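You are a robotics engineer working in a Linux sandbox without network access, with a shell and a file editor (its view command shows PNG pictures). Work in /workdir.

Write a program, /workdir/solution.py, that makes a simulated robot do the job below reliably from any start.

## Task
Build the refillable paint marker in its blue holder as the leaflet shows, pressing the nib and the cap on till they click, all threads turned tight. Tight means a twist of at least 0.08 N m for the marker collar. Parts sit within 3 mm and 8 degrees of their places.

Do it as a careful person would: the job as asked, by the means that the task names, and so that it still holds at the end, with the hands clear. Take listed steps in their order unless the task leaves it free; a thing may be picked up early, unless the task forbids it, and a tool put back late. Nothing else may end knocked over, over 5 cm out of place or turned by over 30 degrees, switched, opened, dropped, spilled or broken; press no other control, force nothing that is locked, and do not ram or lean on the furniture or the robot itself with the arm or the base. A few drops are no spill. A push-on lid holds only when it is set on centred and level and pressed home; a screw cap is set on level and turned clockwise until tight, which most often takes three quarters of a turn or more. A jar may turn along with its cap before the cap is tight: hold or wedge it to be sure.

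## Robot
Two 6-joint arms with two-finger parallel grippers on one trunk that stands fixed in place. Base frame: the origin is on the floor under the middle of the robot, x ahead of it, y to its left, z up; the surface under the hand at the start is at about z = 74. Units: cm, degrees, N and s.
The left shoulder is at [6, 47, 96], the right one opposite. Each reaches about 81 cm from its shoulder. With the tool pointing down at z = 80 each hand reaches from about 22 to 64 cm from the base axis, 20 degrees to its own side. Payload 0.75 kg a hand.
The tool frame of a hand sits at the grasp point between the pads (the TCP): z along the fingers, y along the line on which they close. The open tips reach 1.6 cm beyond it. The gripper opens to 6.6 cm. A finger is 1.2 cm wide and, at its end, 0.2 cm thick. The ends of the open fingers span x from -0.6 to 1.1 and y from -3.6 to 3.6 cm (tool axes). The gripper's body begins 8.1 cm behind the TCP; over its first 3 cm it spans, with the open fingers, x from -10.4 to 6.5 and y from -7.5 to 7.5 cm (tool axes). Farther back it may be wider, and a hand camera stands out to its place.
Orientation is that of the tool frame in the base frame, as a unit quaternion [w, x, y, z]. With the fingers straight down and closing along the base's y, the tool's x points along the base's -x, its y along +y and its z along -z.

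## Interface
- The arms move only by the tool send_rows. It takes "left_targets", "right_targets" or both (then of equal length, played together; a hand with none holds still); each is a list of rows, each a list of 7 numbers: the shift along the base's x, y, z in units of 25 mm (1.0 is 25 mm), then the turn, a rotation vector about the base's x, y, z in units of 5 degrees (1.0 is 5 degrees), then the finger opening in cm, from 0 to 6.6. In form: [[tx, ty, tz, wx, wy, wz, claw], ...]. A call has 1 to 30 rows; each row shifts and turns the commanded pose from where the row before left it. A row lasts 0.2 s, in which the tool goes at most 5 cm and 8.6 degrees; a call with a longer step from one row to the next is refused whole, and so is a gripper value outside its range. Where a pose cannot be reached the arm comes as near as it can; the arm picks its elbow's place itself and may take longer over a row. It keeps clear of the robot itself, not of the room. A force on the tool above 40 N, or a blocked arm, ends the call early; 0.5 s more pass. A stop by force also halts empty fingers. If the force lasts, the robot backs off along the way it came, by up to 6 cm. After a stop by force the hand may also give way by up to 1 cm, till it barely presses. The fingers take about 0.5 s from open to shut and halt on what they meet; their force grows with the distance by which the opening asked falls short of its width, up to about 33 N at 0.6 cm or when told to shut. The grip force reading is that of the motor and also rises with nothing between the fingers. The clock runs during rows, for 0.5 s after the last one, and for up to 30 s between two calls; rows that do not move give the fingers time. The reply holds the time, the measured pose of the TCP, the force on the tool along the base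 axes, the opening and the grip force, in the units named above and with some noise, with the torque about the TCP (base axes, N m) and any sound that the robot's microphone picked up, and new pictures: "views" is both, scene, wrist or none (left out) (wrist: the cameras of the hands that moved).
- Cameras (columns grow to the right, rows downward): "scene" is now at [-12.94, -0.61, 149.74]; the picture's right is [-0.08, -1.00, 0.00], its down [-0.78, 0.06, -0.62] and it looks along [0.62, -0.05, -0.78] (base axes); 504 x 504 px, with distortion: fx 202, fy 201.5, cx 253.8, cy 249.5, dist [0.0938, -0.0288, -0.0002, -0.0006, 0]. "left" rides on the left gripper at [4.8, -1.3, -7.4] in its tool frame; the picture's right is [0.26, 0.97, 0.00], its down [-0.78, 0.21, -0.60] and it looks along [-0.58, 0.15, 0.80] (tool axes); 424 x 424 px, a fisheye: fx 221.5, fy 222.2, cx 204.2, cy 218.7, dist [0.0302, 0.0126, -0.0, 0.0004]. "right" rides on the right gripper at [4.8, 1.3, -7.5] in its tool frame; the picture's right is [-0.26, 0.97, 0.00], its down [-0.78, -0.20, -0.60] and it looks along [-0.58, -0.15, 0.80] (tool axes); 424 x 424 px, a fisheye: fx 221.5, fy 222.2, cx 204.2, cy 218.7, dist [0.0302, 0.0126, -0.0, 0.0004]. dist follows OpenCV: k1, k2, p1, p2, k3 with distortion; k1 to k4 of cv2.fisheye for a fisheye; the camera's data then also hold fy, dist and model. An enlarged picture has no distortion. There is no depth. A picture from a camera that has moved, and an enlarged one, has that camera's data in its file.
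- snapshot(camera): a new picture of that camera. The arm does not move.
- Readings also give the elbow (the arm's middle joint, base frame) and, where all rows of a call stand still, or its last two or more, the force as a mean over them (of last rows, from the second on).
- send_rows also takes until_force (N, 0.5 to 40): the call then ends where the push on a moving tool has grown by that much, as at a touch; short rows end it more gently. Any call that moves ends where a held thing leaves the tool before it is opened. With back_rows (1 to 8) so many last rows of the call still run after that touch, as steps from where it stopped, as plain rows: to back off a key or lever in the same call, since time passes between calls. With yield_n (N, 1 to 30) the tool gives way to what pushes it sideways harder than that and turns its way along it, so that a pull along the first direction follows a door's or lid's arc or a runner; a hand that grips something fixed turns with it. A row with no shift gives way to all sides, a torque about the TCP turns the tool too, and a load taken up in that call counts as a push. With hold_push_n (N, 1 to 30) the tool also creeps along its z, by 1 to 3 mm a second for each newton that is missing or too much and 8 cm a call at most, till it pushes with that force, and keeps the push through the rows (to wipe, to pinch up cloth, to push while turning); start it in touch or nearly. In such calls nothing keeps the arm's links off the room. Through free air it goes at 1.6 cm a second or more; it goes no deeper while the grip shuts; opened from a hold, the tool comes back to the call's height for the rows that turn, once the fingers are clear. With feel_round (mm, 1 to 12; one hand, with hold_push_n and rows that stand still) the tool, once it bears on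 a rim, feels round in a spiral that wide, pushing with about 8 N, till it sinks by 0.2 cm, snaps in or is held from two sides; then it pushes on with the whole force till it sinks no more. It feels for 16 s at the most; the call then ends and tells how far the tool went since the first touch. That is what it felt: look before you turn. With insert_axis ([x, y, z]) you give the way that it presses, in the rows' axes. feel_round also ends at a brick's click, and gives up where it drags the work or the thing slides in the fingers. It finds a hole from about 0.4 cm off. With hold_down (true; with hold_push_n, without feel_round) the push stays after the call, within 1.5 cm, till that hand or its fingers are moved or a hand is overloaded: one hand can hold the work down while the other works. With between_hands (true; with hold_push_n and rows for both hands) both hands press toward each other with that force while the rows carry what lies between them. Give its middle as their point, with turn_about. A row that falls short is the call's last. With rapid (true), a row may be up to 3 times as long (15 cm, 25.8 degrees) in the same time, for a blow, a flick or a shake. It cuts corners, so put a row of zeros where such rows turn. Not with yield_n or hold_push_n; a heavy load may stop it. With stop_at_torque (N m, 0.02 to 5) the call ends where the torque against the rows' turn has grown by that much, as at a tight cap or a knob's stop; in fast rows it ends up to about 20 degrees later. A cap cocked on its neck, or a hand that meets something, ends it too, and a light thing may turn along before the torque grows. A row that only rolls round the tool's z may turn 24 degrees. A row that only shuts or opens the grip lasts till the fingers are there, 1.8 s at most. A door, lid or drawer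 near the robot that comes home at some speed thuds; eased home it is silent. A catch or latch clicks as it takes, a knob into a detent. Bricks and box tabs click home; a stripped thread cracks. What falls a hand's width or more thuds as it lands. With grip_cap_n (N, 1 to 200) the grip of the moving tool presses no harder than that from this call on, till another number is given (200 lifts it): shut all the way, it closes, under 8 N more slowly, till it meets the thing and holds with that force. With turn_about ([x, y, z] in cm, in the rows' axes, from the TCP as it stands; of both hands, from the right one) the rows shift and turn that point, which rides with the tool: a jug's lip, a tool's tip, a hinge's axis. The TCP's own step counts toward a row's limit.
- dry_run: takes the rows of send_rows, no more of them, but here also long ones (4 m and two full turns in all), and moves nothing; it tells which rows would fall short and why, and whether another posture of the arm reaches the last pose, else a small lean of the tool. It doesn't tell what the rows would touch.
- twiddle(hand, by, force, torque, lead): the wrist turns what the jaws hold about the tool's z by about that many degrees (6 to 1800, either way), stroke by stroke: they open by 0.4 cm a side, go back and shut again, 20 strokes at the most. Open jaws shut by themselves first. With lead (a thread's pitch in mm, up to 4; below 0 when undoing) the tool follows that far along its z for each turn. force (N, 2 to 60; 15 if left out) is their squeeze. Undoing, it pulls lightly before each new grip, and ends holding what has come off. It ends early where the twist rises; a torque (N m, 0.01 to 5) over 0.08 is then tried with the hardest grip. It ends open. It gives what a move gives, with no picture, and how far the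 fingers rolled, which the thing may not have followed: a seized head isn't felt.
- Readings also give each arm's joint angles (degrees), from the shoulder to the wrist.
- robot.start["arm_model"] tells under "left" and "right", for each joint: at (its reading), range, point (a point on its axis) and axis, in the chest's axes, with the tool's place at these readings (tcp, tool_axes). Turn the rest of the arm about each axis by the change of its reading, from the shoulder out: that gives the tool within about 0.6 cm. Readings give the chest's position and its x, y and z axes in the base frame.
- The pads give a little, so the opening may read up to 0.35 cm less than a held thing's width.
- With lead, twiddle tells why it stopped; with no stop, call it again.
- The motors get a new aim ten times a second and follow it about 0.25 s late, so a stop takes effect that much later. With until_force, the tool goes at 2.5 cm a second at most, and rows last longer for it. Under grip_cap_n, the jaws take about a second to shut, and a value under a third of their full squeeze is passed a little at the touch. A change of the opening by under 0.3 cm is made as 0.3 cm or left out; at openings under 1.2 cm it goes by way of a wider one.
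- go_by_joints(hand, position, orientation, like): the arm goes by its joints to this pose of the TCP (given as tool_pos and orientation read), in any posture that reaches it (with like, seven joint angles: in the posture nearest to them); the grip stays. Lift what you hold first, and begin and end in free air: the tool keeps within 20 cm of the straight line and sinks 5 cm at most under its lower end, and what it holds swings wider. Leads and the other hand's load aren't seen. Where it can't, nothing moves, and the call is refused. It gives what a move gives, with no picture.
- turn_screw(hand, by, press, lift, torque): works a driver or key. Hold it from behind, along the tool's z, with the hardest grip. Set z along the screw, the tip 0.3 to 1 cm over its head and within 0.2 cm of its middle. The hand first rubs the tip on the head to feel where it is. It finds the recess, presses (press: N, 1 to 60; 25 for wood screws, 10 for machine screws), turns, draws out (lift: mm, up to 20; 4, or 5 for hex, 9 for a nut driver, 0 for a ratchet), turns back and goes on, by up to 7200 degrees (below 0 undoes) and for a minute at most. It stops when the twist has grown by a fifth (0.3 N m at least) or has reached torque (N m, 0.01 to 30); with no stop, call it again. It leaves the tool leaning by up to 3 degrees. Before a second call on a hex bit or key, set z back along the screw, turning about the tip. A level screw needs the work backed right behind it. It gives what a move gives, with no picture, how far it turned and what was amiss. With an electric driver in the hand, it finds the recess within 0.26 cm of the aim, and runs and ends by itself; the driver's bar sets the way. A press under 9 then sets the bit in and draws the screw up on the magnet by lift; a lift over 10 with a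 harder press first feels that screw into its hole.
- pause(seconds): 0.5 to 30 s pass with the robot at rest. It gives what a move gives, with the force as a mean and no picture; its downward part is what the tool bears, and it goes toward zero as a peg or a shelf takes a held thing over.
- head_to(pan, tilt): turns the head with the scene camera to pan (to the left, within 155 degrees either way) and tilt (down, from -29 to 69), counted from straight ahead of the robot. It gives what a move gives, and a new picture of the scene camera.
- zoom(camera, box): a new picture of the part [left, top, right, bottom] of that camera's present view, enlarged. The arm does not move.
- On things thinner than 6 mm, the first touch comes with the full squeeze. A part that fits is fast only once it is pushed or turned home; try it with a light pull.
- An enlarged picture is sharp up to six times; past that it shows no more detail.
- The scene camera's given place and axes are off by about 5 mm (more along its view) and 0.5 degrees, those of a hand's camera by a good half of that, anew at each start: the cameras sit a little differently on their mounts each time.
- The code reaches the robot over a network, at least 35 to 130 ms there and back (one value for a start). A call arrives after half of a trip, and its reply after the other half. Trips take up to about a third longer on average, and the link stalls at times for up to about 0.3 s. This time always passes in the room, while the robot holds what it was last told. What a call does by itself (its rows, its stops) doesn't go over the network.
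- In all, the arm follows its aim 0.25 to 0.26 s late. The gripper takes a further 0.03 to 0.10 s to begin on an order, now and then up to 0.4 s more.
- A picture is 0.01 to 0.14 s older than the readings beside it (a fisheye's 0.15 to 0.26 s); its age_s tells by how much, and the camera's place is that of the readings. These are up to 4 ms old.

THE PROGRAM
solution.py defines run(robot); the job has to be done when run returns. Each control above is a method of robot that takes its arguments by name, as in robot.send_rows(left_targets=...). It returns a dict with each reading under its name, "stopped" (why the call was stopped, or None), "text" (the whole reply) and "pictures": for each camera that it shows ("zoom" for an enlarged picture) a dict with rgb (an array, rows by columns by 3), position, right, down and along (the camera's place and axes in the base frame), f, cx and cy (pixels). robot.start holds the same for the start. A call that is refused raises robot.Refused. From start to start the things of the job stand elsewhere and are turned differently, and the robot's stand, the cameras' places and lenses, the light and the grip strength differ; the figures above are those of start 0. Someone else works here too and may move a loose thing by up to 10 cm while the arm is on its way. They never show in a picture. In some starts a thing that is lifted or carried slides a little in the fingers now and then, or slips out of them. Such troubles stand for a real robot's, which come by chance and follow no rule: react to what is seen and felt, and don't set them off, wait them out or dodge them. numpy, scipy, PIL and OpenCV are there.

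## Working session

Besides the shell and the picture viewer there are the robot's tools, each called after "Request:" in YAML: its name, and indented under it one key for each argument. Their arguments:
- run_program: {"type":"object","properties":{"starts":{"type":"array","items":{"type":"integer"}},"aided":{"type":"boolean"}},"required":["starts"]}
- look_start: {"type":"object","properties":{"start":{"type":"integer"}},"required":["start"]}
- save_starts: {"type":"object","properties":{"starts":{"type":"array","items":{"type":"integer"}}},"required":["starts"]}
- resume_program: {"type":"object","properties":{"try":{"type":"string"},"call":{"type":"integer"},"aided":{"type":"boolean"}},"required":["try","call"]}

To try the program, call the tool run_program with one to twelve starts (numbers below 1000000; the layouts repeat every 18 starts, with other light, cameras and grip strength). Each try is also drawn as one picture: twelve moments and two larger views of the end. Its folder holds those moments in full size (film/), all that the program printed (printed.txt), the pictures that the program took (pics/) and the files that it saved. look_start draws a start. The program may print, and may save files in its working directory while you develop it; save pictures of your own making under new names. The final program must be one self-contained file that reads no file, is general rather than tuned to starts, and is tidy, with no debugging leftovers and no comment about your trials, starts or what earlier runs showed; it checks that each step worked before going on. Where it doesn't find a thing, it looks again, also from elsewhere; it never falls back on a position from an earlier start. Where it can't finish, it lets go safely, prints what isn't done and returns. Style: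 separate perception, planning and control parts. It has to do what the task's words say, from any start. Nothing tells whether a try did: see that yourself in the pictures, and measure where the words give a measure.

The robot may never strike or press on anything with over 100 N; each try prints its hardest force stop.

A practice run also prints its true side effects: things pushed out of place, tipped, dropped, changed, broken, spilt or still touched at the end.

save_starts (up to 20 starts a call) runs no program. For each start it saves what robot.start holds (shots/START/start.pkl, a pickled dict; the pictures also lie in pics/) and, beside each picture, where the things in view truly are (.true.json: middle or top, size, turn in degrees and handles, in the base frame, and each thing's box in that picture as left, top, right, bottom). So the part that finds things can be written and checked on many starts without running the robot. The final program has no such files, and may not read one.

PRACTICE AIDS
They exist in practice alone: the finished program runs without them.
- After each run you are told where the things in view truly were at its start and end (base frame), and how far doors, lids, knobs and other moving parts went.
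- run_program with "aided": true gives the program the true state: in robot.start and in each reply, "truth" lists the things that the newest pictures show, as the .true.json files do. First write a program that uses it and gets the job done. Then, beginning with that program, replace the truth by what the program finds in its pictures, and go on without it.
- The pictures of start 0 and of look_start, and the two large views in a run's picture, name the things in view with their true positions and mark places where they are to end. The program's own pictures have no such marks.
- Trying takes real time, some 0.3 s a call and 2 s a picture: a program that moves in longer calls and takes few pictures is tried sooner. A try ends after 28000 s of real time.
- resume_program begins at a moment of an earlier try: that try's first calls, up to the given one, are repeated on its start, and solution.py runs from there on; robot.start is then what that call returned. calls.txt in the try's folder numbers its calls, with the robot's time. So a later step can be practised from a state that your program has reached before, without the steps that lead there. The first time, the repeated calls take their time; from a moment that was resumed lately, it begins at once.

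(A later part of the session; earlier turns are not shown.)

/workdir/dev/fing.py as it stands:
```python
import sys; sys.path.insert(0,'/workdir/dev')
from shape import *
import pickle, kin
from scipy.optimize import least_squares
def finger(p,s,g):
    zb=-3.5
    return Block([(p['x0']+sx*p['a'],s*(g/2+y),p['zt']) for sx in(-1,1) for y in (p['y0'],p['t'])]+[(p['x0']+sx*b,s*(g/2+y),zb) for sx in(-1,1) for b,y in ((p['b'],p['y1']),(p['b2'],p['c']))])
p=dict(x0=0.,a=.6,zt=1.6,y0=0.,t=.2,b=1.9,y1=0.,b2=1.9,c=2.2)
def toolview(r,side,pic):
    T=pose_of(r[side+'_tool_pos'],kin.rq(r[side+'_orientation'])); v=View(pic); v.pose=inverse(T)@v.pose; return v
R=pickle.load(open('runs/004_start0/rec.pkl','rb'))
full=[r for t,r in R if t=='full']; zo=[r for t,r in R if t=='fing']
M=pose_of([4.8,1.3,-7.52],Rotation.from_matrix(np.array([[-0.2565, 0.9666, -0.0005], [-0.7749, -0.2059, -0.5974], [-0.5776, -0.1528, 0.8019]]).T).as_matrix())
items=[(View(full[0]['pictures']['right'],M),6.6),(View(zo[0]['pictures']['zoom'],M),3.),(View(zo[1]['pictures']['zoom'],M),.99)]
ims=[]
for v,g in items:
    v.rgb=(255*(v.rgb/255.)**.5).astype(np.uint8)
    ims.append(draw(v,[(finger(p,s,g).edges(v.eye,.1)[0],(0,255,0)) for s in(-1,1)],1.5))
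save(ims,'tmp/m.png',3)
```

View /workdir/tmp/m.png

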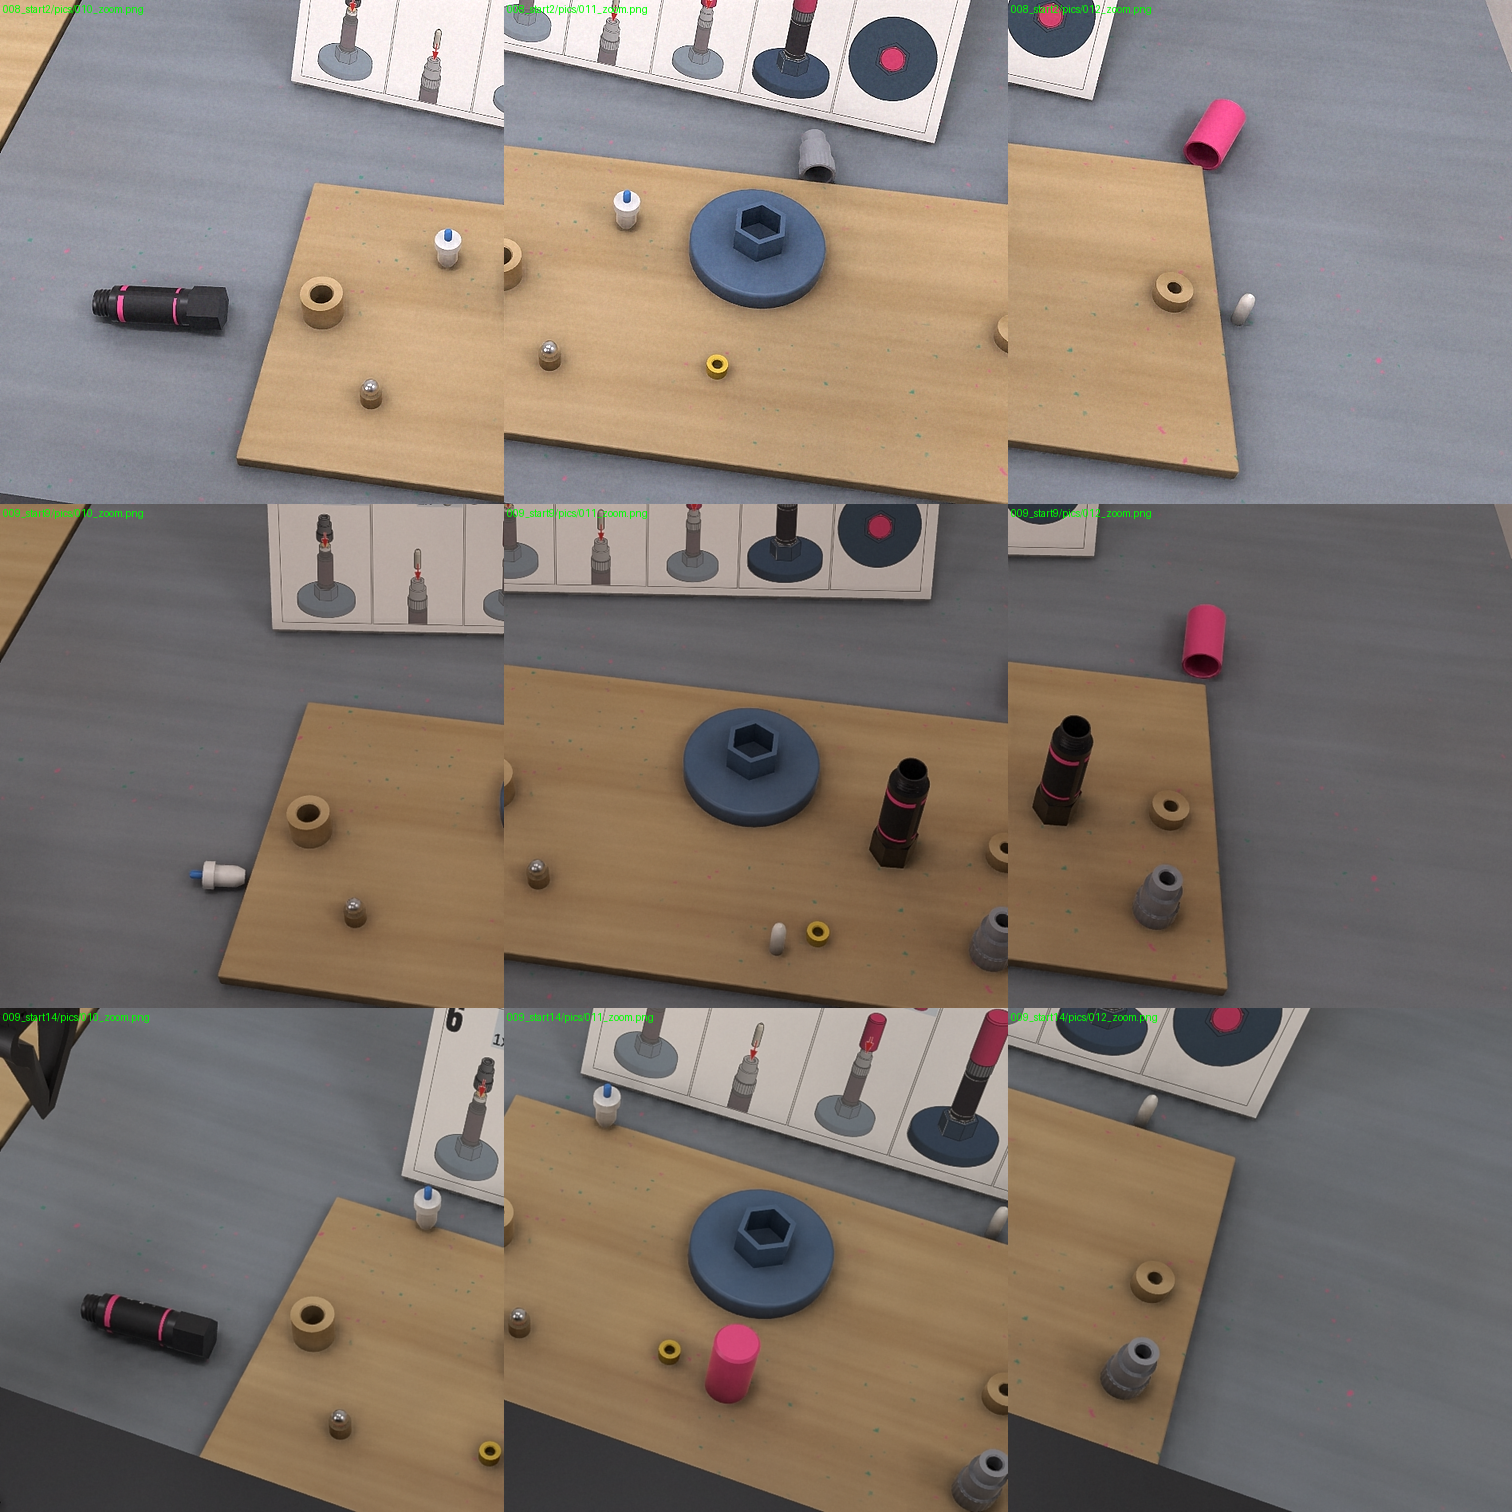

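```bash
cd /workdir; ls; cat src/00_geometry.py; cat dev/kin.py; cat dev/lib0.py
```

```text
dev
mont.py
pics
runs
shots
solution.py
src
start0
tmp
"""Builds the refillable paint marker in its holder.

Parts of this file: geometry, models, perception, planning, control, the job.
Units are cm, degrees, N and s. A pose is a 4 x 4 matrix.
"""
import cv2
import numpy as np
from scipy.spatial.transform import Rotation

# ======================================================================
# Geometry
# ======================================================================

UP = np.array([0.0, 0.0, 1.0])


def unit(v):
    v = np.asarray(v, float)
    return v / (np.linalg.norm(v, axis=-1, keepdims=True) + 1e-12)


def rot_y(angle):
    c, s = np.cos(np.radians(angle)), np.sin(np.radians(angle))
    return np.array([[c, 0, s], [0, 1, 0], [-s, 0, c]])


def rot_z(angle):
    c, s = np.cos(np.radians(angle)), np.sin(np.radians(angle))
    return np.array([[c, -s, 0], [s, c, 0], [0, 0, 1]])


def from_rotvec(vector):
    return cv2.Rodrigues(np.radians(np.asarray(vector, float)))[0]


def to_rotvec(matrix):
    return np.degrees(Rotation.from_matrix(matrix).as_rotvec())


def pose_of(position=(0, 0, 0), rotation=None):
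    pose = np.eye(4)
    pose[:3, 3] = position
    if rotation is not None:
        pose[:3, :3] = rotation
    return pose


def inverse(pose):
    return pose_of(-pose[:3, :3].T @ pose[:3, 3], pose[:3, :3].T)


def apply(pose, points):
    return np.asarray(points, float) @ pose[:3, :3].T + pose[:3, 3]


def shifted(pose, shift):
    return pose_of(pose[:3, 3] + shift, pose[:3, :3])


def turned(pose, rotation, about):
    return pose_of(about + rotation @ (pose[:3, 3] - about), rotation @ pose[:3, :3])


def raised(pose, height):
    """The pose moved along its own z."""
    return shifted(pose, pose[:3, 2] * height)


def angle_between(a, b):
    return float(np.degrees(np.arccos(np.clip(unit(a) @ unit(b), -1, 1))))


def aligning(a, b):
    """The smallest rotation that takes direction a to direction b."""
    return from_rotvec(unit(np.cross(a, b)) * angle_between(a, b))


def azimuth(v):
    return float(np.degrees(np.arctan2(v[1], v[0])))


def wrapped(angle, period=360.0):
    return (angle + period / 2) % period - period / 2


def flat_distance(a, b):
    return float(np.hypot(a[0] - b[0], a[1] - b[1]))
import numpy as np
from scipy.spatial.transform import Rotation as Rot
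SH={'left':np.array([6.,47.,96.]),'right':np.array([6.,-47.,96.])}
SG={'left':np.array([-1,1,1,-1,1,-1.]),'right':np.ones(6)}
def Rz(a): c,s=np.cos(np.radians(a)),np.sin(np.radians(a)); return np.array([[c,-s,0],[s,c,0],[0,0,1.]])
def Ry(a): c,s=np.cos(np.radians(a)),np.sin(np.radians(a)); return np.array([[c,0,s],[0,1,0],[-s,0,c]])
def Rx(a): c,s=np.cos(np.radians(a)),np.sin(np.radians(a)); return np.array([[1,0,0],[0,c,-s],[0,s,c]])
def rq(q): return Rot.from_quat([q[1],q[2],q[3],q[0]]).as_matrix()
def rv(R): return np.degrees(Rot.from_matrix(R).as_rotvec())
def vr(v): return Rot.from_rotvec(np.radians(v)).as_matrix()
UP=np.array([5.955,0,30.]); FA=30.; TL=19.97
def fk(side,q):
    R=Rz(q[0])@Ry(q[1]); e=SH[side]+R@UP
    R=R@Ry(q[2]); w=e+R[:,2]*FA
    R=R@Rz(q[3])@Ry(q[4])@Rz(q[5])
    return w+R[:,2]*TL,R,e
def ik(side,p,R):
    w=p-R[:,2]*TL-SH[side]
    q1=np.degrees(np.arctan2(w[1],w[0])); r=np.hypot(w[0],w[1]); d=np.hypot(r,w[2])
    L=np.hypot(UP[0],UP[2]); o=np.degrees(np.arctan2(UP[0],UP[2]))
    c=(d*d-L*L-FA*FA)/(2*L*FA)
    if abs(c)>1: return None
    b=np.arccos(c)
    q2=np.degrees(np.arctan2(r,w[2])-np.arctan2(FA*np.sin(b),L+FA*np.cos(b)))-o
    q3=np.degrees(b)+o
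    M=(Rz(q1)@Ry(q2+q3)).T@R
    return np.array([q1,q2,q3,np.degrees(np.arctan2(M[1,2],M[0,2])),np.degrees(np.arccos(np.clip(M[2,2],-1,1))),np.degrees(np.arctan2(M[2,1],-M[2,0]))])
def joints(side,r): return np.array(r[side+'_joint angles'])[[0,1,3,4,5,6]]*SG[side]
import numpy as np, pickle, time
from kin import *
np.set_printoptions(precision=2,suppress=True,linewidth=200)
LOG=open('log.txt','a')
def log(*a): print(*a,file=LOG,flush=True)
def tool(yaw,tilt=0):
    "yaw: azimuth of the direction the camera looks toward; tilt: fingers lean that way"
    return Rz(yaw)@Ry(180-tilt)
class Hand:
    def __init__(s,robot,side):
        s.robot=robot; s.side=side; s.r=robot.start
        s.p=np.array(s.r[side+'_tool_pos']); s.R=rq(s.r[side+'_orientation']); s.g=6.6
    def pose(s): return np.array(s.r[s.side+'_tool_pos']),rq(s.r[s.side+'_orientation'])
    def q(s): return ik(s.side,*s.pose())
    def qc(s): return ik(s.side,s.p,s.R)
    def go(s,p=None,R=None,g=None,step=2.5,astep=7,still=0,n=None,**kw):
        p=s.p if p is None else np.array(p,float); R=s.R if R is None else R
        if g is not None: s.g=g
        d=p-s.p; w=rv(R@s.R.T)
        n=n or int(max(1,np.ceil(np.linalg.norm(d)/step),np.ceil(np.linalg.norm(w)/astep)))
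        rows=[[float(x) for x in np.r_[d/2.5/n,w/5/n,s.g]]]*n+[[0]*6+[s.g]]*still
        for k in range(0,len(rows),30):
            s.r=s.robot.send_rows(**{s.side+'_targets':rows[k:k+30]},**kw)
        s.p=p; s.R=R
        return s.r
    def goq(s,q,**kw):
        p,R,_=fk(s.side,q); return s.go(p,R,**kw)
def proj(c,P):
    R=np.array([c['right'],c['down'],c['along']]).T
    X=(np.atleast_2d(P)-np.array(c['position']))@R
    r=np.hypot(X[:,0],X[:,1])+1e-9; th=np.arctan2(r,X[:,2]); k=c.get('dist',np.zeros(5))
    if c.get('model')=='fisheye': td=th*(1+k[0]*th**2+k[1]*th**4+k[2]*th**6+k[3]*th**8)
    else:
        t=np.tan(th); td=t*(1+k[0]*t**2+k[1]*t**4)
    return np.c_[c['cx']+c['f']*td*X[:,0]/r,c['cy']+c.get('fy',c['f'])*td*X[:,1]/r]
REC=[]
def rec(tag,r):
    REC.append((tag,r)); pickle.dump(REC,open('rec.pkl','wb'))
def goj(H,p,R,still=0,**kw):
    q0=H.qc(); q1=ik(H.side,np.array(p,float),R); assert q1 is not None and q1[4]>8,(p,q1)
    for n in range(1,200):
        P=[fk(H.side,q0+(q1-q0)*k/n)[:2] for k in range(n+1)]
        rows=[[float(x) for x in np.r_[(b[0]-a[0])/2.5,rv(b[1]@a[1].T)/5,H.g]] for a,b in zip(P,P[1:])]
        A=np.array(rows)
        if np.linalg.norm(A[:,:3],axis=1).max()<1.2 and np.linalg.norm(A[:,3:6],axis=1).max()<1.5 and np.abs(q1-q0).max()/n<9: break
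    rows+=[[0]*6+[H.g]]*still
    for k in range(0,len(rows),30): H.r=H.robot.send_rows(**{H.side+'_targets':rows[k:k+30]},**kw)
    H.p,H.R=P[-1]
    if 'reach' in H.r['text'] or H.r['stopped']: log(H.r['text'])
    return H.r
def zoomat(robot,cam,u,half,n=424):
    u=np.clip(u,half,n-half)
    return robot.zoom(camera=cam,box=[float(x) for x in (u[0]-half,u[1]-half,u[0]+half,u[1]+half)])
```

```bash
cd /workdir; cat dev/vis0.py; cat dev/t3.py; cat dev/fing2.py
```

```text
exec(open('/workdir/src/00_geometry.py').read())
HEX = np.array([[np.cos(a), np.sin(a)] for a in np.radians([30, 90, 150])])

class Solid:
    """A turned or six-sided solid. The profile runs from the foot outward, up and inward again;
    each of its points is (radius, height, whether an edge shows there, colour of the face that follows)."""
    CELL = 0.02

    def __init__(self, profile, hexagon=False):
        self.hexagon = hexagon
        self.rz = np.array([p[:2] for p in profile], float)
        self.marked = [p[2] for p in profile]
        self.colours = [p[3] for p in profile]
        step = np.roll(self.rz, -1, axis=0) - self.rz
        self.lengths = np.linalg.norm(step, axis=1)
        self.normals = unit(np.c_[step[:, 1], -step[:, 0]])
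        self.low, self.high = self.rz[:, 1].min(), self.rz[:, 1].max()
        self.radius = self.rz[:, 0].max() * (1.155 if hexagon else 1)
        cells = np.round((self.rz - [0, self.low]) / self.CELL).astype(np.int32) + [0, 2]
        grid = np.zeros(cells.max(axis=0)[::-1] + 4, np.uint8)
        cv2.fillPoly(grid, [cells], 1)
        self.grid = cv2.erode(grid, np.ones((3, 3), np.uint8)) > 0

    def contains(self, points):
        flat = points[..., :2]
        r = np.abs(flat @ HEX.T).max(axis=-1) if self.hexagon else np.hypot(flat[..., 0], flat[..., 1])
        column = np.minimum(r / self.CELL + 0.5, self.grid.shape[1] - 1).astype(int)
        row = np.clip((points[..., 2] - self.low) / self.CELL + 2.5, 0, self.grid.shape[0] - 1).astype(int)
        return self.grid[row, column]

    def hides(self, points, eye):
        rays = unit(eye - points)
        to_middle = np.array([0, 0, (self.low + self.high) / 2]) - points
        along = (to_middle * rays).sum(axis=1)
        chord = self.radius ** 2 + (self.high - self.low) ** 2 / 4 - (to_middle ** 2).sum(axis=1) + along ** 2
        half = np.sqrt(np.maximum(chord, 0))
        near = (chord > 0) & (along + half > 0)
        hidden = np.zeros(len(points), bool)
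        if near.any():
            first, last = np.maximum(along - half, 0.05)[near], (along + half)[near]
            t = first[:, None] + (last - first)[:, None] * np.linspace(0, 1, 70) ** 1.3
            hidden[near] = self.contains(points[near, None] + t[..., None] * rays[near, None]).any(axis=1)
        return hidden

    def ring(self, r, z, angles):
        """Points round the solid, with the outward and the running direction at each."""
        facing = np.floor(angles / (np.pi / 3)) * np.pi / 3 + np.pi / 6 if self.hexagon else angles
        out = np.c_[np.cos(facing), np.sin(facing), 0 * facing]
        run = np.c_[-out[:, 1], out[:, 0], 0 * facing]
        return out * r + run * (r * np.tan(angles - facing))[:, None] + UP * z, out, run

    def faces_eye(self, k, points, out, eye):
        return ((eye - points) * (out * self.normals[k, 0] + UP * self.normals[k, 1])).sum(axis=1) > 0

    def edges(self, eye, spacing):
        """Points and directions of the edges turned to the eye, and whether each lies on an outline."""
        found = []
        for k, (r, z) in enumerate(self.rz):
            if r > 0:
                count = 6 * max(2, int(r * 1.05 / spacing))
                points, out, run = self.ring(r, z, (np.arange(count) + 0.5) * 2 * np.pi / count)
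                before, after = (self.faces_eye(j, points, out, eye) for j in (k - 1, k))
                keep = (before | after) if self.marked[k] else (before ^ after)
                found.append((points[keep], run[keep], (before ^ after)[keep]))
            r2, z2 = self.rz[(k + 1) % len(self.rz)]
            count = int(self.lengths[k] / spacing + 0.5)
            if self.normals[k, 0] == 0 or r + r2 == 0 or count == 0:
                continue
            for angle, outline in self.seams(k, eye):
                ends = [self.ring(a, b, np.array([angle]))[0][0] for a, b in ((r, z), (r2, z2))]
                points = ends[0] + np.outer((np.arange(count) + 0.5) / count, ends[1] - ends[0])
                found.append((points, np.tile(unit(ends[1] - ends[0]), (count, 1)), np.full(count, outline)))
        return [np.concatenate(x) for x in zip(*found)]

    def seams(self, k, eye):
        """Angles round the axis at which face k shows a lengthwise edge."""
        (r, z), (nr, nz) = self.rz[k], self.normals[k]
        if self.hexagon:
            seen = self.faces_eye(k, *self.ring(r, z, (np.arange(6) + 0.5) * np.pi / 3)[:2], eye)
            return [(j * np.pi / 3, seen[j - 1] ^ seen[j]) for j in range(6) if seen[j - 1] or seen[j]]
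        c = (nr * r - nz * (eye[2] - z)) / (nr * np.hypot(eye[0], eye[1]) + 1e-9)
        if nr < 0 or abs(c) >= 1:
            return []
        return [(np.arctan2(eye[1], eye[0]) + s * np.arccos(c), True) for s in (1, -1)]


class View:
    """A picture with its camera."""

    def __init__(self, picture, pose=None):
        self.rgb = np.asarray(picture['rgb'])
        self.size = self.rgb.shape[0]
        self.focal = np.array([picture['f'], picture.get('fy', picture['f'])], float)
        self.centre = np.array([picture['cx'], picture['cy']], float)
        self.model, self.dist = picture.get('model'), picture.get('dist')
        axes = np.array([picture['right'], picture['down'], picture['along']], float).T
        self.pose = pose_of(picture['position'], Rotation.from_matrix(axes).as_matrix()) if pose is None else pose
        smooth = cv2.GaussianBlur(self.rgb.astype(np.float32), (0, 0), 1.0)
        self.slopes = [cv2.Sobel(smooth, cv2.CV_32F, 1 - k, k, scale=0.125) for k in (0, 1)]

    @property
    def eye(self):
        return self.pose[:3, 3]

    def project(self, points):
        local = (np.asarray(points, float) - self.eye) @ self.pose[:3, :3]
        off = np.hypot(local[..., 0], local[..., 1]) + 1e-12
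        t = np.arctan2(off, local[..., 2])
        if self.model == 'fisheye':
            t = t * np.polyval(np.r_[self.dist[3::-1], 1], t * t)
        else:
            t = np.tan(np.minimum(t, 1.5))
            if self.model:
                t = t * np.polyval(np.r_[self.dist[1::-1], 1], np.minimum(t * t, 2))
        return self.centre + self.focal * local[..., :2] * (t / off)[..., None]

    def within(self, pixels, margin=3):
        return ((pixels > margin) & (pixels < self.size - 1 - margin)).all(axis=-1)

    def sample(self, image, pixels):
        return cv2.remap(image, pixels.astype(np.float32), None, cv2.INTER_LINEAR, borderMode=cv2.BORDER_REPLICATE)

    def normals(self, points, directions):
        along = unit(self.project(points + 0.01 * directions) - self.project(points))
        return np.c_[along[:, 1], -along[:, 0]]

    def find_edges(self, pixels, normals, reach):
        """How far along each normal the likeliest edge lies, and its strength."""
        offsets = np.arange(-np.ceil(reach) - 1, np.ceil(reach) + 1.1, 0.5)
        at = pixels[:, None] + offsets[:, None] * normals[:, None]
        gx, gy = (self.sample(s, at) for s in self.slopes)
        nx, ny = normals[:, 0, None, None], normals[:, 1, None, None]
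        across, along = np.linalg.norm(gx * nx + gy * ny, axis=2), np.linalg.norm(gy * nx - gx * ny, axis=2)
        peak = (across[:, 2:-2] >= across[:, 1:-3]) & (across[:, 2:-2] > across[:, 3:-1])
        strength = np.where(peak, np.maximum(across - 1.5 * along, 0)[:, 2:-2], 0)
        best = np.argmax(strength / (strength + 6) * np.exp(-(offsets[2:-2] / reach) ** 2), axis=1)
        rows = np.arange(len(best))
        a, b, c = (across[rows, best + k] for k in (0, 2, 4))
        return offsets[best + 2] + np.clip((a - c) / (2 * (a - 2 * b + c) - 1e-6), -0.5, 0.5), strength[rows, best]


def visible_edges(solids, pose, view, spacing, hiders=()):
    eye = apply(inverse(pose), view.eye)
    points, runs, outline = (np.concatenate(x) for x in zip(*(s.edges(eye, spacing) for s in solids)))
    keep = np.ones(len(points), bool)
    for s in solids:
        keep[keep] = ~s.hides(points[keep], eye)
    points, runs = apply(pose, points), runs @ pose[:3, :3].T
    for s, at in hiders:
        back = inverse(at)
        keep[keep] = ~s.hides(apply(back, points[keep]), apply(back, view.eye))
    return points[keep], runs[keep], outline[keep]

def draw(view, sets, scale=2, box=None):
    im=cv2.resize(view.rgb,None,fx=scale,fy=scale,interpolation=cv2.INTER_CUBIC)
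    for pts,col in sets:
        for u in view.project(pts):
            if np.abs(u).max()<5000: cv2.circle(im,tuple(np.round(((u+.5)*scale-.5)*16).astype(int)),12,col,-1,cv2.LINE_AA,4)
    if box is not None: im=im[int(box[1]*scale):int(box[3]*scale),int(box[0]*scale):int(box[2]*scale)]
    return im
def save(ims,fn,cols=3,size=None):
    if size: ims=[cv2.resize(i,(size,size),interpolation=cv2.INTER_AREA) for i in ims]
    h=max(i.shape[0] for i in ims); w=max(i.shape[1] for i in ims)
    M=np.zeros((h*((len(ims)+cols-1)//cols),w*cols,3),np.uint8)
    for k,i in enumerate(ims): M[k//cols*h:k//cols*h+i.shape[0],k%cols*w:k%cols*w+i.shape[1]]=i
    cv2.imwrite(fn,M[...,::-1])
import json
def loadpic(fn):
    fn=fn.replace('.png','').replace('.json','')
    d=json.load(open(fn+'.json')); d['rgb']=cv2.imread(fn+'.png')[...,::-1].copy(); return d
np.set_printoptions(precision=3,suppress=True,linewidth=200)

def moved(pose, twist, about):
    return shifted(turned(pose, from_rotvec(twist[3:]), about), twist[:3])

def fit0(solids, pose, views, sig, reaches=(10,7,5,3,2,2), hiders=(), spacing=0.08):
    about=apply(pose,[0,0,max(s.high for s in solids)/2]); B=np.diag(sig); x=np.zeros(6)
    for reach in reaches:
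        cur=moved(pose,B@x,about); J=[];d=[];w=[]
        for v in views:
            P,T,_=visible_edges(solids,cur,v,spacing,hiders); u=v.project(P); k=v.within(u); P,T,u=P[k],T[k],u[k]
            n=v.normals(P,T); o,s=v.find_edges(u,n,reach)
            L=apply(inverse(cur),P)
            J.append(np.array([((v.project(apply(moved(pose,B@(x+1e-3*e),about),L))-u)*n).sum(1)/1e-3 for e in np.eye(6)]).T); d.append(o); w.append(s/(s+3))
        J,d,w=map(np.concatenate,(J,d,w)); dx=np.zeros(6)
        for it in range(5):
            r=d-J@dx; W=w/(1+(r/(reach*(.6 if it<2 else .3)))**2)**2*30/len(d)*4
            dx=np.linalg.solve(J.T@(J*W[:,None])+np.eye(6),J.T@(W*d)-x)
        x=x+dx
    return moved(pose,B@x,about), np.mean((np.abs(r)<1)&(w>.3))

def search0(solids,pose,v,reach,scales=(.88,.91,.94,.97,1,1.03,1.06,1.09,1.12),hiders=()):
    P,T,ol=visible_edges(solids,pose,v,0.15,hiders); n=v.normals(P,T); u=v.project(P)
    c=apply(pose,[0,0,max(s.high for s in solids)/2]); uc=v.project(c)
    bins=np.round(np.arctan2(n[:,1],n[:,0])/(np.pi/8)).astype(int)%8
    gx,gy=v.slopes; maps=[]; pad=reach//2+300
    for b in range(8):
        cx,sy=np.cos(b*np.pi/8),np.sin(b*np.pi/8)
        s=np.maximum(np.linalg.norm(gx*cx+gy*sy,axis=2)-1.5*np.linalg.norm(gy*cx-gx*sy,axis=2),0)
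        s=cv2.GaussianBlur(cv2.dilate((s/(s+3)).astype(np.float32),np.ones((3,3))),(0,0),1.5)[::2,::2]
        maps.append(np.pad(s,pad))
    best=(-1,); R=reach//2
    for sc in scales:
        q=np.clip(np.round((uc+(u-uc)*sc)/2).astype(int),-290,500)+pad; S=np.zeros((2*R+1,2*R+1),np.float32)
        for (x,y),b in zip(q,bins): S+=maps[b][y-R:y+R+1,x-R:x+R+1]
        iy,ix=np.unravel_index(S.argmax(),S.shape)
        if S.max()>best[0]: best=(S.max(),sc,np.array([ix-R,iy-R])*2)
    _,sc,sh=best
    z=((c-v.eye)@v.pose[:3,2])/sc
    c2=apply(v.pose,np.r_[(uc+sh-v.centre)/v.focal,1]*z)
    return shifted(turned(pose,aligning(c-v.eye,c2-v.eye),c),c2-c)

from scipy.spatial import ConvexHull
class Block:
    """A convex body given by its corners."""
    def __init__(self, corners):
        self.corners = np.array(corners, float)
        hull = ConvexHull(self.corners)
        self.planes = hull.equations
        self.high = self.corners[:, 2].max()
        self.creases = [(np.intersect1d(hull.simplices[i], hull.simplices[j]), i, j)
                        for i, near in enumerate(hull.neighbors) for j in near
                        if i < j and self.planes[i, :3] @ self.planes[j, :3] < 0.99]

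    def hides(self, points, eye):
        depth = points @ self.planes[:, :3].T + self.planes[:, 3] + 0.01
        rate = (eye - points) @ self.planes[:, :3].T
        t = -depth / np.where(np.abs(rate) < 1e-9, 1e-9, rate)
        return np.where(rate < 0, t, 0).max(axis=1) < np.where(rate >= 0, t, 1).min(axis=1)

    def edges(self, eye, spacing):
        seen = self.planes[:, :3] @ eye + self.planes[:, 3] > 0
        found = []
        for ends, i, j in self.creases:
            a, b = self.corners[ends]
            count = max(1, int(np.linalg.norm(b - a) / spacing))
            if seen[i] or seen[j]:
                found.append((a + np.outer((np.arange(count) + 0.5) / count, b - a),
                              np.tile(unit(b - a), (count, 1)), np.full(count, seen[i] ^ seen[j])))
        return [np.concatenate(x) for x in zip(*found)]
def box(x,y,z): return Block([(a,b,c) for a in x for b in y for c in z])
def _rays(self, pixels):
    xy=(np.asarray(pixels,float)-self.centre)/self.focal; d=np.linalg.norm(xy,axis=-1)+1e-12; t=d
    if self.model:
        for _ in range(8): t=d/np.polyval(np.r_[self.dist[3 if self.model=='fisheye' else 1::-1],1],t*t)
    if self.model!='fisheye': t=np.arctan(t)
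    return np.concatenate([xy*(np.sin(t)/d)[...,None],np.cos(t)[...,None]],axis=-1)@self.pose[:3,:3].T
View.rays=_rays
def localise(v,solids,T,spacing=.4):
    "corrects the view's pose from a known body"
    rgb=v.rgb.astype(float); m=((rgb[...,2]>rgb[...,0]*1.45)&(rgb[...,2]>40)&(rgb[...,2]>rgb[...,1]*1.1)).astype(np.uint8)
    best=None
    P,Tn,_=visible_edges(solids,T,v,spacing); gx,gy=v.slopes
    mag=np.sqrt((gx**2+gy**2).sum(2)); mag=cv2.GaussianBlur((mag/(mag+8)).astype(np.float32),(0,0),2)
    g=np.arange(-7,7.1,1.); cands=[]
    for a in g:
        for b in g:
            for c in g[::2]:
                R=from_rotvec(v.pose[:3,:3]@[a,b,c]); u=v.project(v.eye+(P-v.eye)@R.T); k=v.within(u)
                cands.append((mag[u[k,1].round().astype(int),u[k,0].round().astype(int)].sum(),R))
    cands.sort(key=lambda x:-x[0])
    for _,R in cands[:4]:
        T2,q=fit0(solids,turned(T,R,v.eye),[v],[2,2,2,5,5,5],(10,8,6,4,3,2,2),spacing=spacing)
        if best is None or q>best[0]: best=(q,T2)
    v.pose=T@inverse(best[1])@v.pose
    return best[0]
import sys; sys.path.insert(0,'/workdir/dev')
from kin import *
import shape as S, pickle
from scipy.optimize import least_squares
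REC=pickle.load(open(sys.argv[1],'rb'))
for side in ('right','left'):
    D=[]
    for tag,r in REC:
        if tag==(side,'full'):
            p,R=np.array(r[side+'_tool_pos']),rq(r[side+'_orientation']); v=S.View(r['pictures'][side])
            D.append((ik(side,p,R),S.inverse(S.pose_of(p,R))@v.pose,r['fixed']))
    def res(x,prior=True):
        out=[]
        for q,M,F in D:
            g=np.sin(np.radians([q[1],q[1]+q[2]]))
            dq=x[:6].copy(); dq[1]+=x[12]*(g[0]+.6*g[1]); dq[2]+=x[13]*g[1]
            p,R,_=fk(side,q+dq); C=S.pose_of(p,R)@S.moved(M,x[6:12],M[:3,3])
            out.append(np.r_[(C[:3,3]-F[:3,3])*10,rv(C[:3,:3]@F[:3,:3].T)*4])
        return np.r_[np.ravel(out),x/sig] if prior else np.array(out)
    for sig in (np.r_[[3]*6,[.3]*3,[.3]*3,1e-4,1e-4],np.r_[[3]*6,[.3]*3,[.3]*3,2,2]):
        o=least_squares(res,np.zeros(14)); e=res(o.x,False)
        print(side,len(D),'dq',o.x[:6].round(2),'mount',o.x[6:12].round(2),o.x[12:].round(2),'rms mm',e[:,:3].std(0).round(2),'deg',(e[:,3:].std(0)/4).round(2))
exec(open('/workdir/dev/fing.py').read().split("ims=[]")[0])
p=dict(x0=0.25,a=.6,zt=1.6,y0=0.,t=.2,b=1.9,y1=0.2,b2=1.9,c=2.2)
def corners(p,s,g): return finger(p,s,g).corners
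groups=[dict(M=M,items=items,x=np.zeros(6))]
for st in range(18):
    d=pickle.load(open(f'shots/{st}/start.pkl','rb'))
    for side in('left','right'):
        v=toolview(d,side,d['pictures'][side]); groups.append(dict(M=v.pose.copy(),items=[(v,d[side+'_gripper_width'])],x=np.zeros(6),name=(st,side)))
# corner order: tip(-,in),(-,out),(+,in),(+,out), base the same
LINES=[(0,2,0,1),(2,3,0,1),(3,7,0.02,.75),(0,4,0.02,.95)]
def pts(p,g):
    P=[];T=[]
    for s in(-1,1):
        C=corners(p,s,g)
        for i,j,t0,t1 in LINES:
            n=max(2,int(np.linalg.norm(C[i]-C[j])*0+{0:8,2:2,3:25}[i]+(17 if j==4 else 0))); t=t0+(t1-t0)*(np.arange(n)+.5)/n
            P.append(C[i]+np.outer(t,C[j]-C[i])); T.append(np.tile(unit(C[j]-C[i]),(n,1)))
    return np.concatenate(P),np.concatenate(T)
keys=[k for k in p if k not in()]; sig=np.array([.3,.3,.3,.25,.25,.25])
for reach in (16,14,12,9,7,5,4,3,2,2,2):
    N=len(keys)+6*len(groups); H=np.zeros((N,N)); b=np.zeros(N); inl=[]
    for gi,G in enumerate(groups):
        for v,g in G['items']:
            v.pose=moved(G['M'],G['x'],G['M'][:3,3]); P,T=pts(p,g); u=v.project(P); n=v.normals(P,T); o,s=v.find_edges(u,n,reach*(2 if v.model is None and reach>3 else 1))
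            J=np.zeros((len(u),N)); f=lambda Q:((v.project(Q)-u)*n).sum(1)/1e-3
            for a,k in enumerate(keys): J[:,a]=f(pts({**p,k:p[k]+1e-3},g)[0])
            for a,e in enumerate(np.eye(6)): J[:,len(keys)+6*gi+a]=-f(apply(moved(np.eye(4),e*1e-3,v.eye),P))
            dark=np.minimum(*[v.sample(v.rgb,(u+n*(o+sg)[:,None])[None])[0].max(1) for sg in(-2.5,2.5)])<60
            w=s/(s+10)/(1+(o/reach/.7)**2)**2*v.within(u)*dark; H+=J.T@(J*w[:,None]); b+=J.T@(w*o); inl.append(np.mean(np.abs(o)<.6))
        i=len(keys)+6*gi+np.arange(6); H[i,i]+=1/sig**2; b[i]-=G['x']/sig**2
    H[range(len(keys)),range(len(keys))]+=30
    dx=np.linalg.solve(H,b)
    for a,k in enumerate(keys): p[k]+=dx[a]
    for gi,G in enumerate(groups): G['x']=G['x']+dx[len(keys)+6*gi:][:6]
print({k:round(float(x),3) for k,x in p.items()},np.round(inl,1))
X=np.array([G['x'] for G in groups[1:]]); print('left',X[::2].mean(0),X[::2].std(0),'\nright',X[1::2].mean(0),X[1::2].std(0)); print(groups[0]['x'],groups[2]['x'],'start7',groups[15]['x'],groups[16]['x'])
for k in (0,1): print(np.mean([G['M'] for G in groups[1+k::2]],0)[:3],np.std([G['M'][:3,3] for G in groups[1+k::2]],0))
ims=[]
for v,g in items+[groups[15]['items'][0]]:
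    if g!=6.6 or v is items[0][0]: v.pose=moved(groups[0]['M'],groups[0]['x'],groups[0]['M'][:3,3])
    v.rgb=(255*(v.rgb/255.)**.5).astype(np.uint8)
    ims.append(draw(v,[(finger(p,s,g).edges(v.eye,.1)[0],(0,255,0)) for s in(-1,1)],1.5))
save(ims[1:],'tmp/m.png',3)
```

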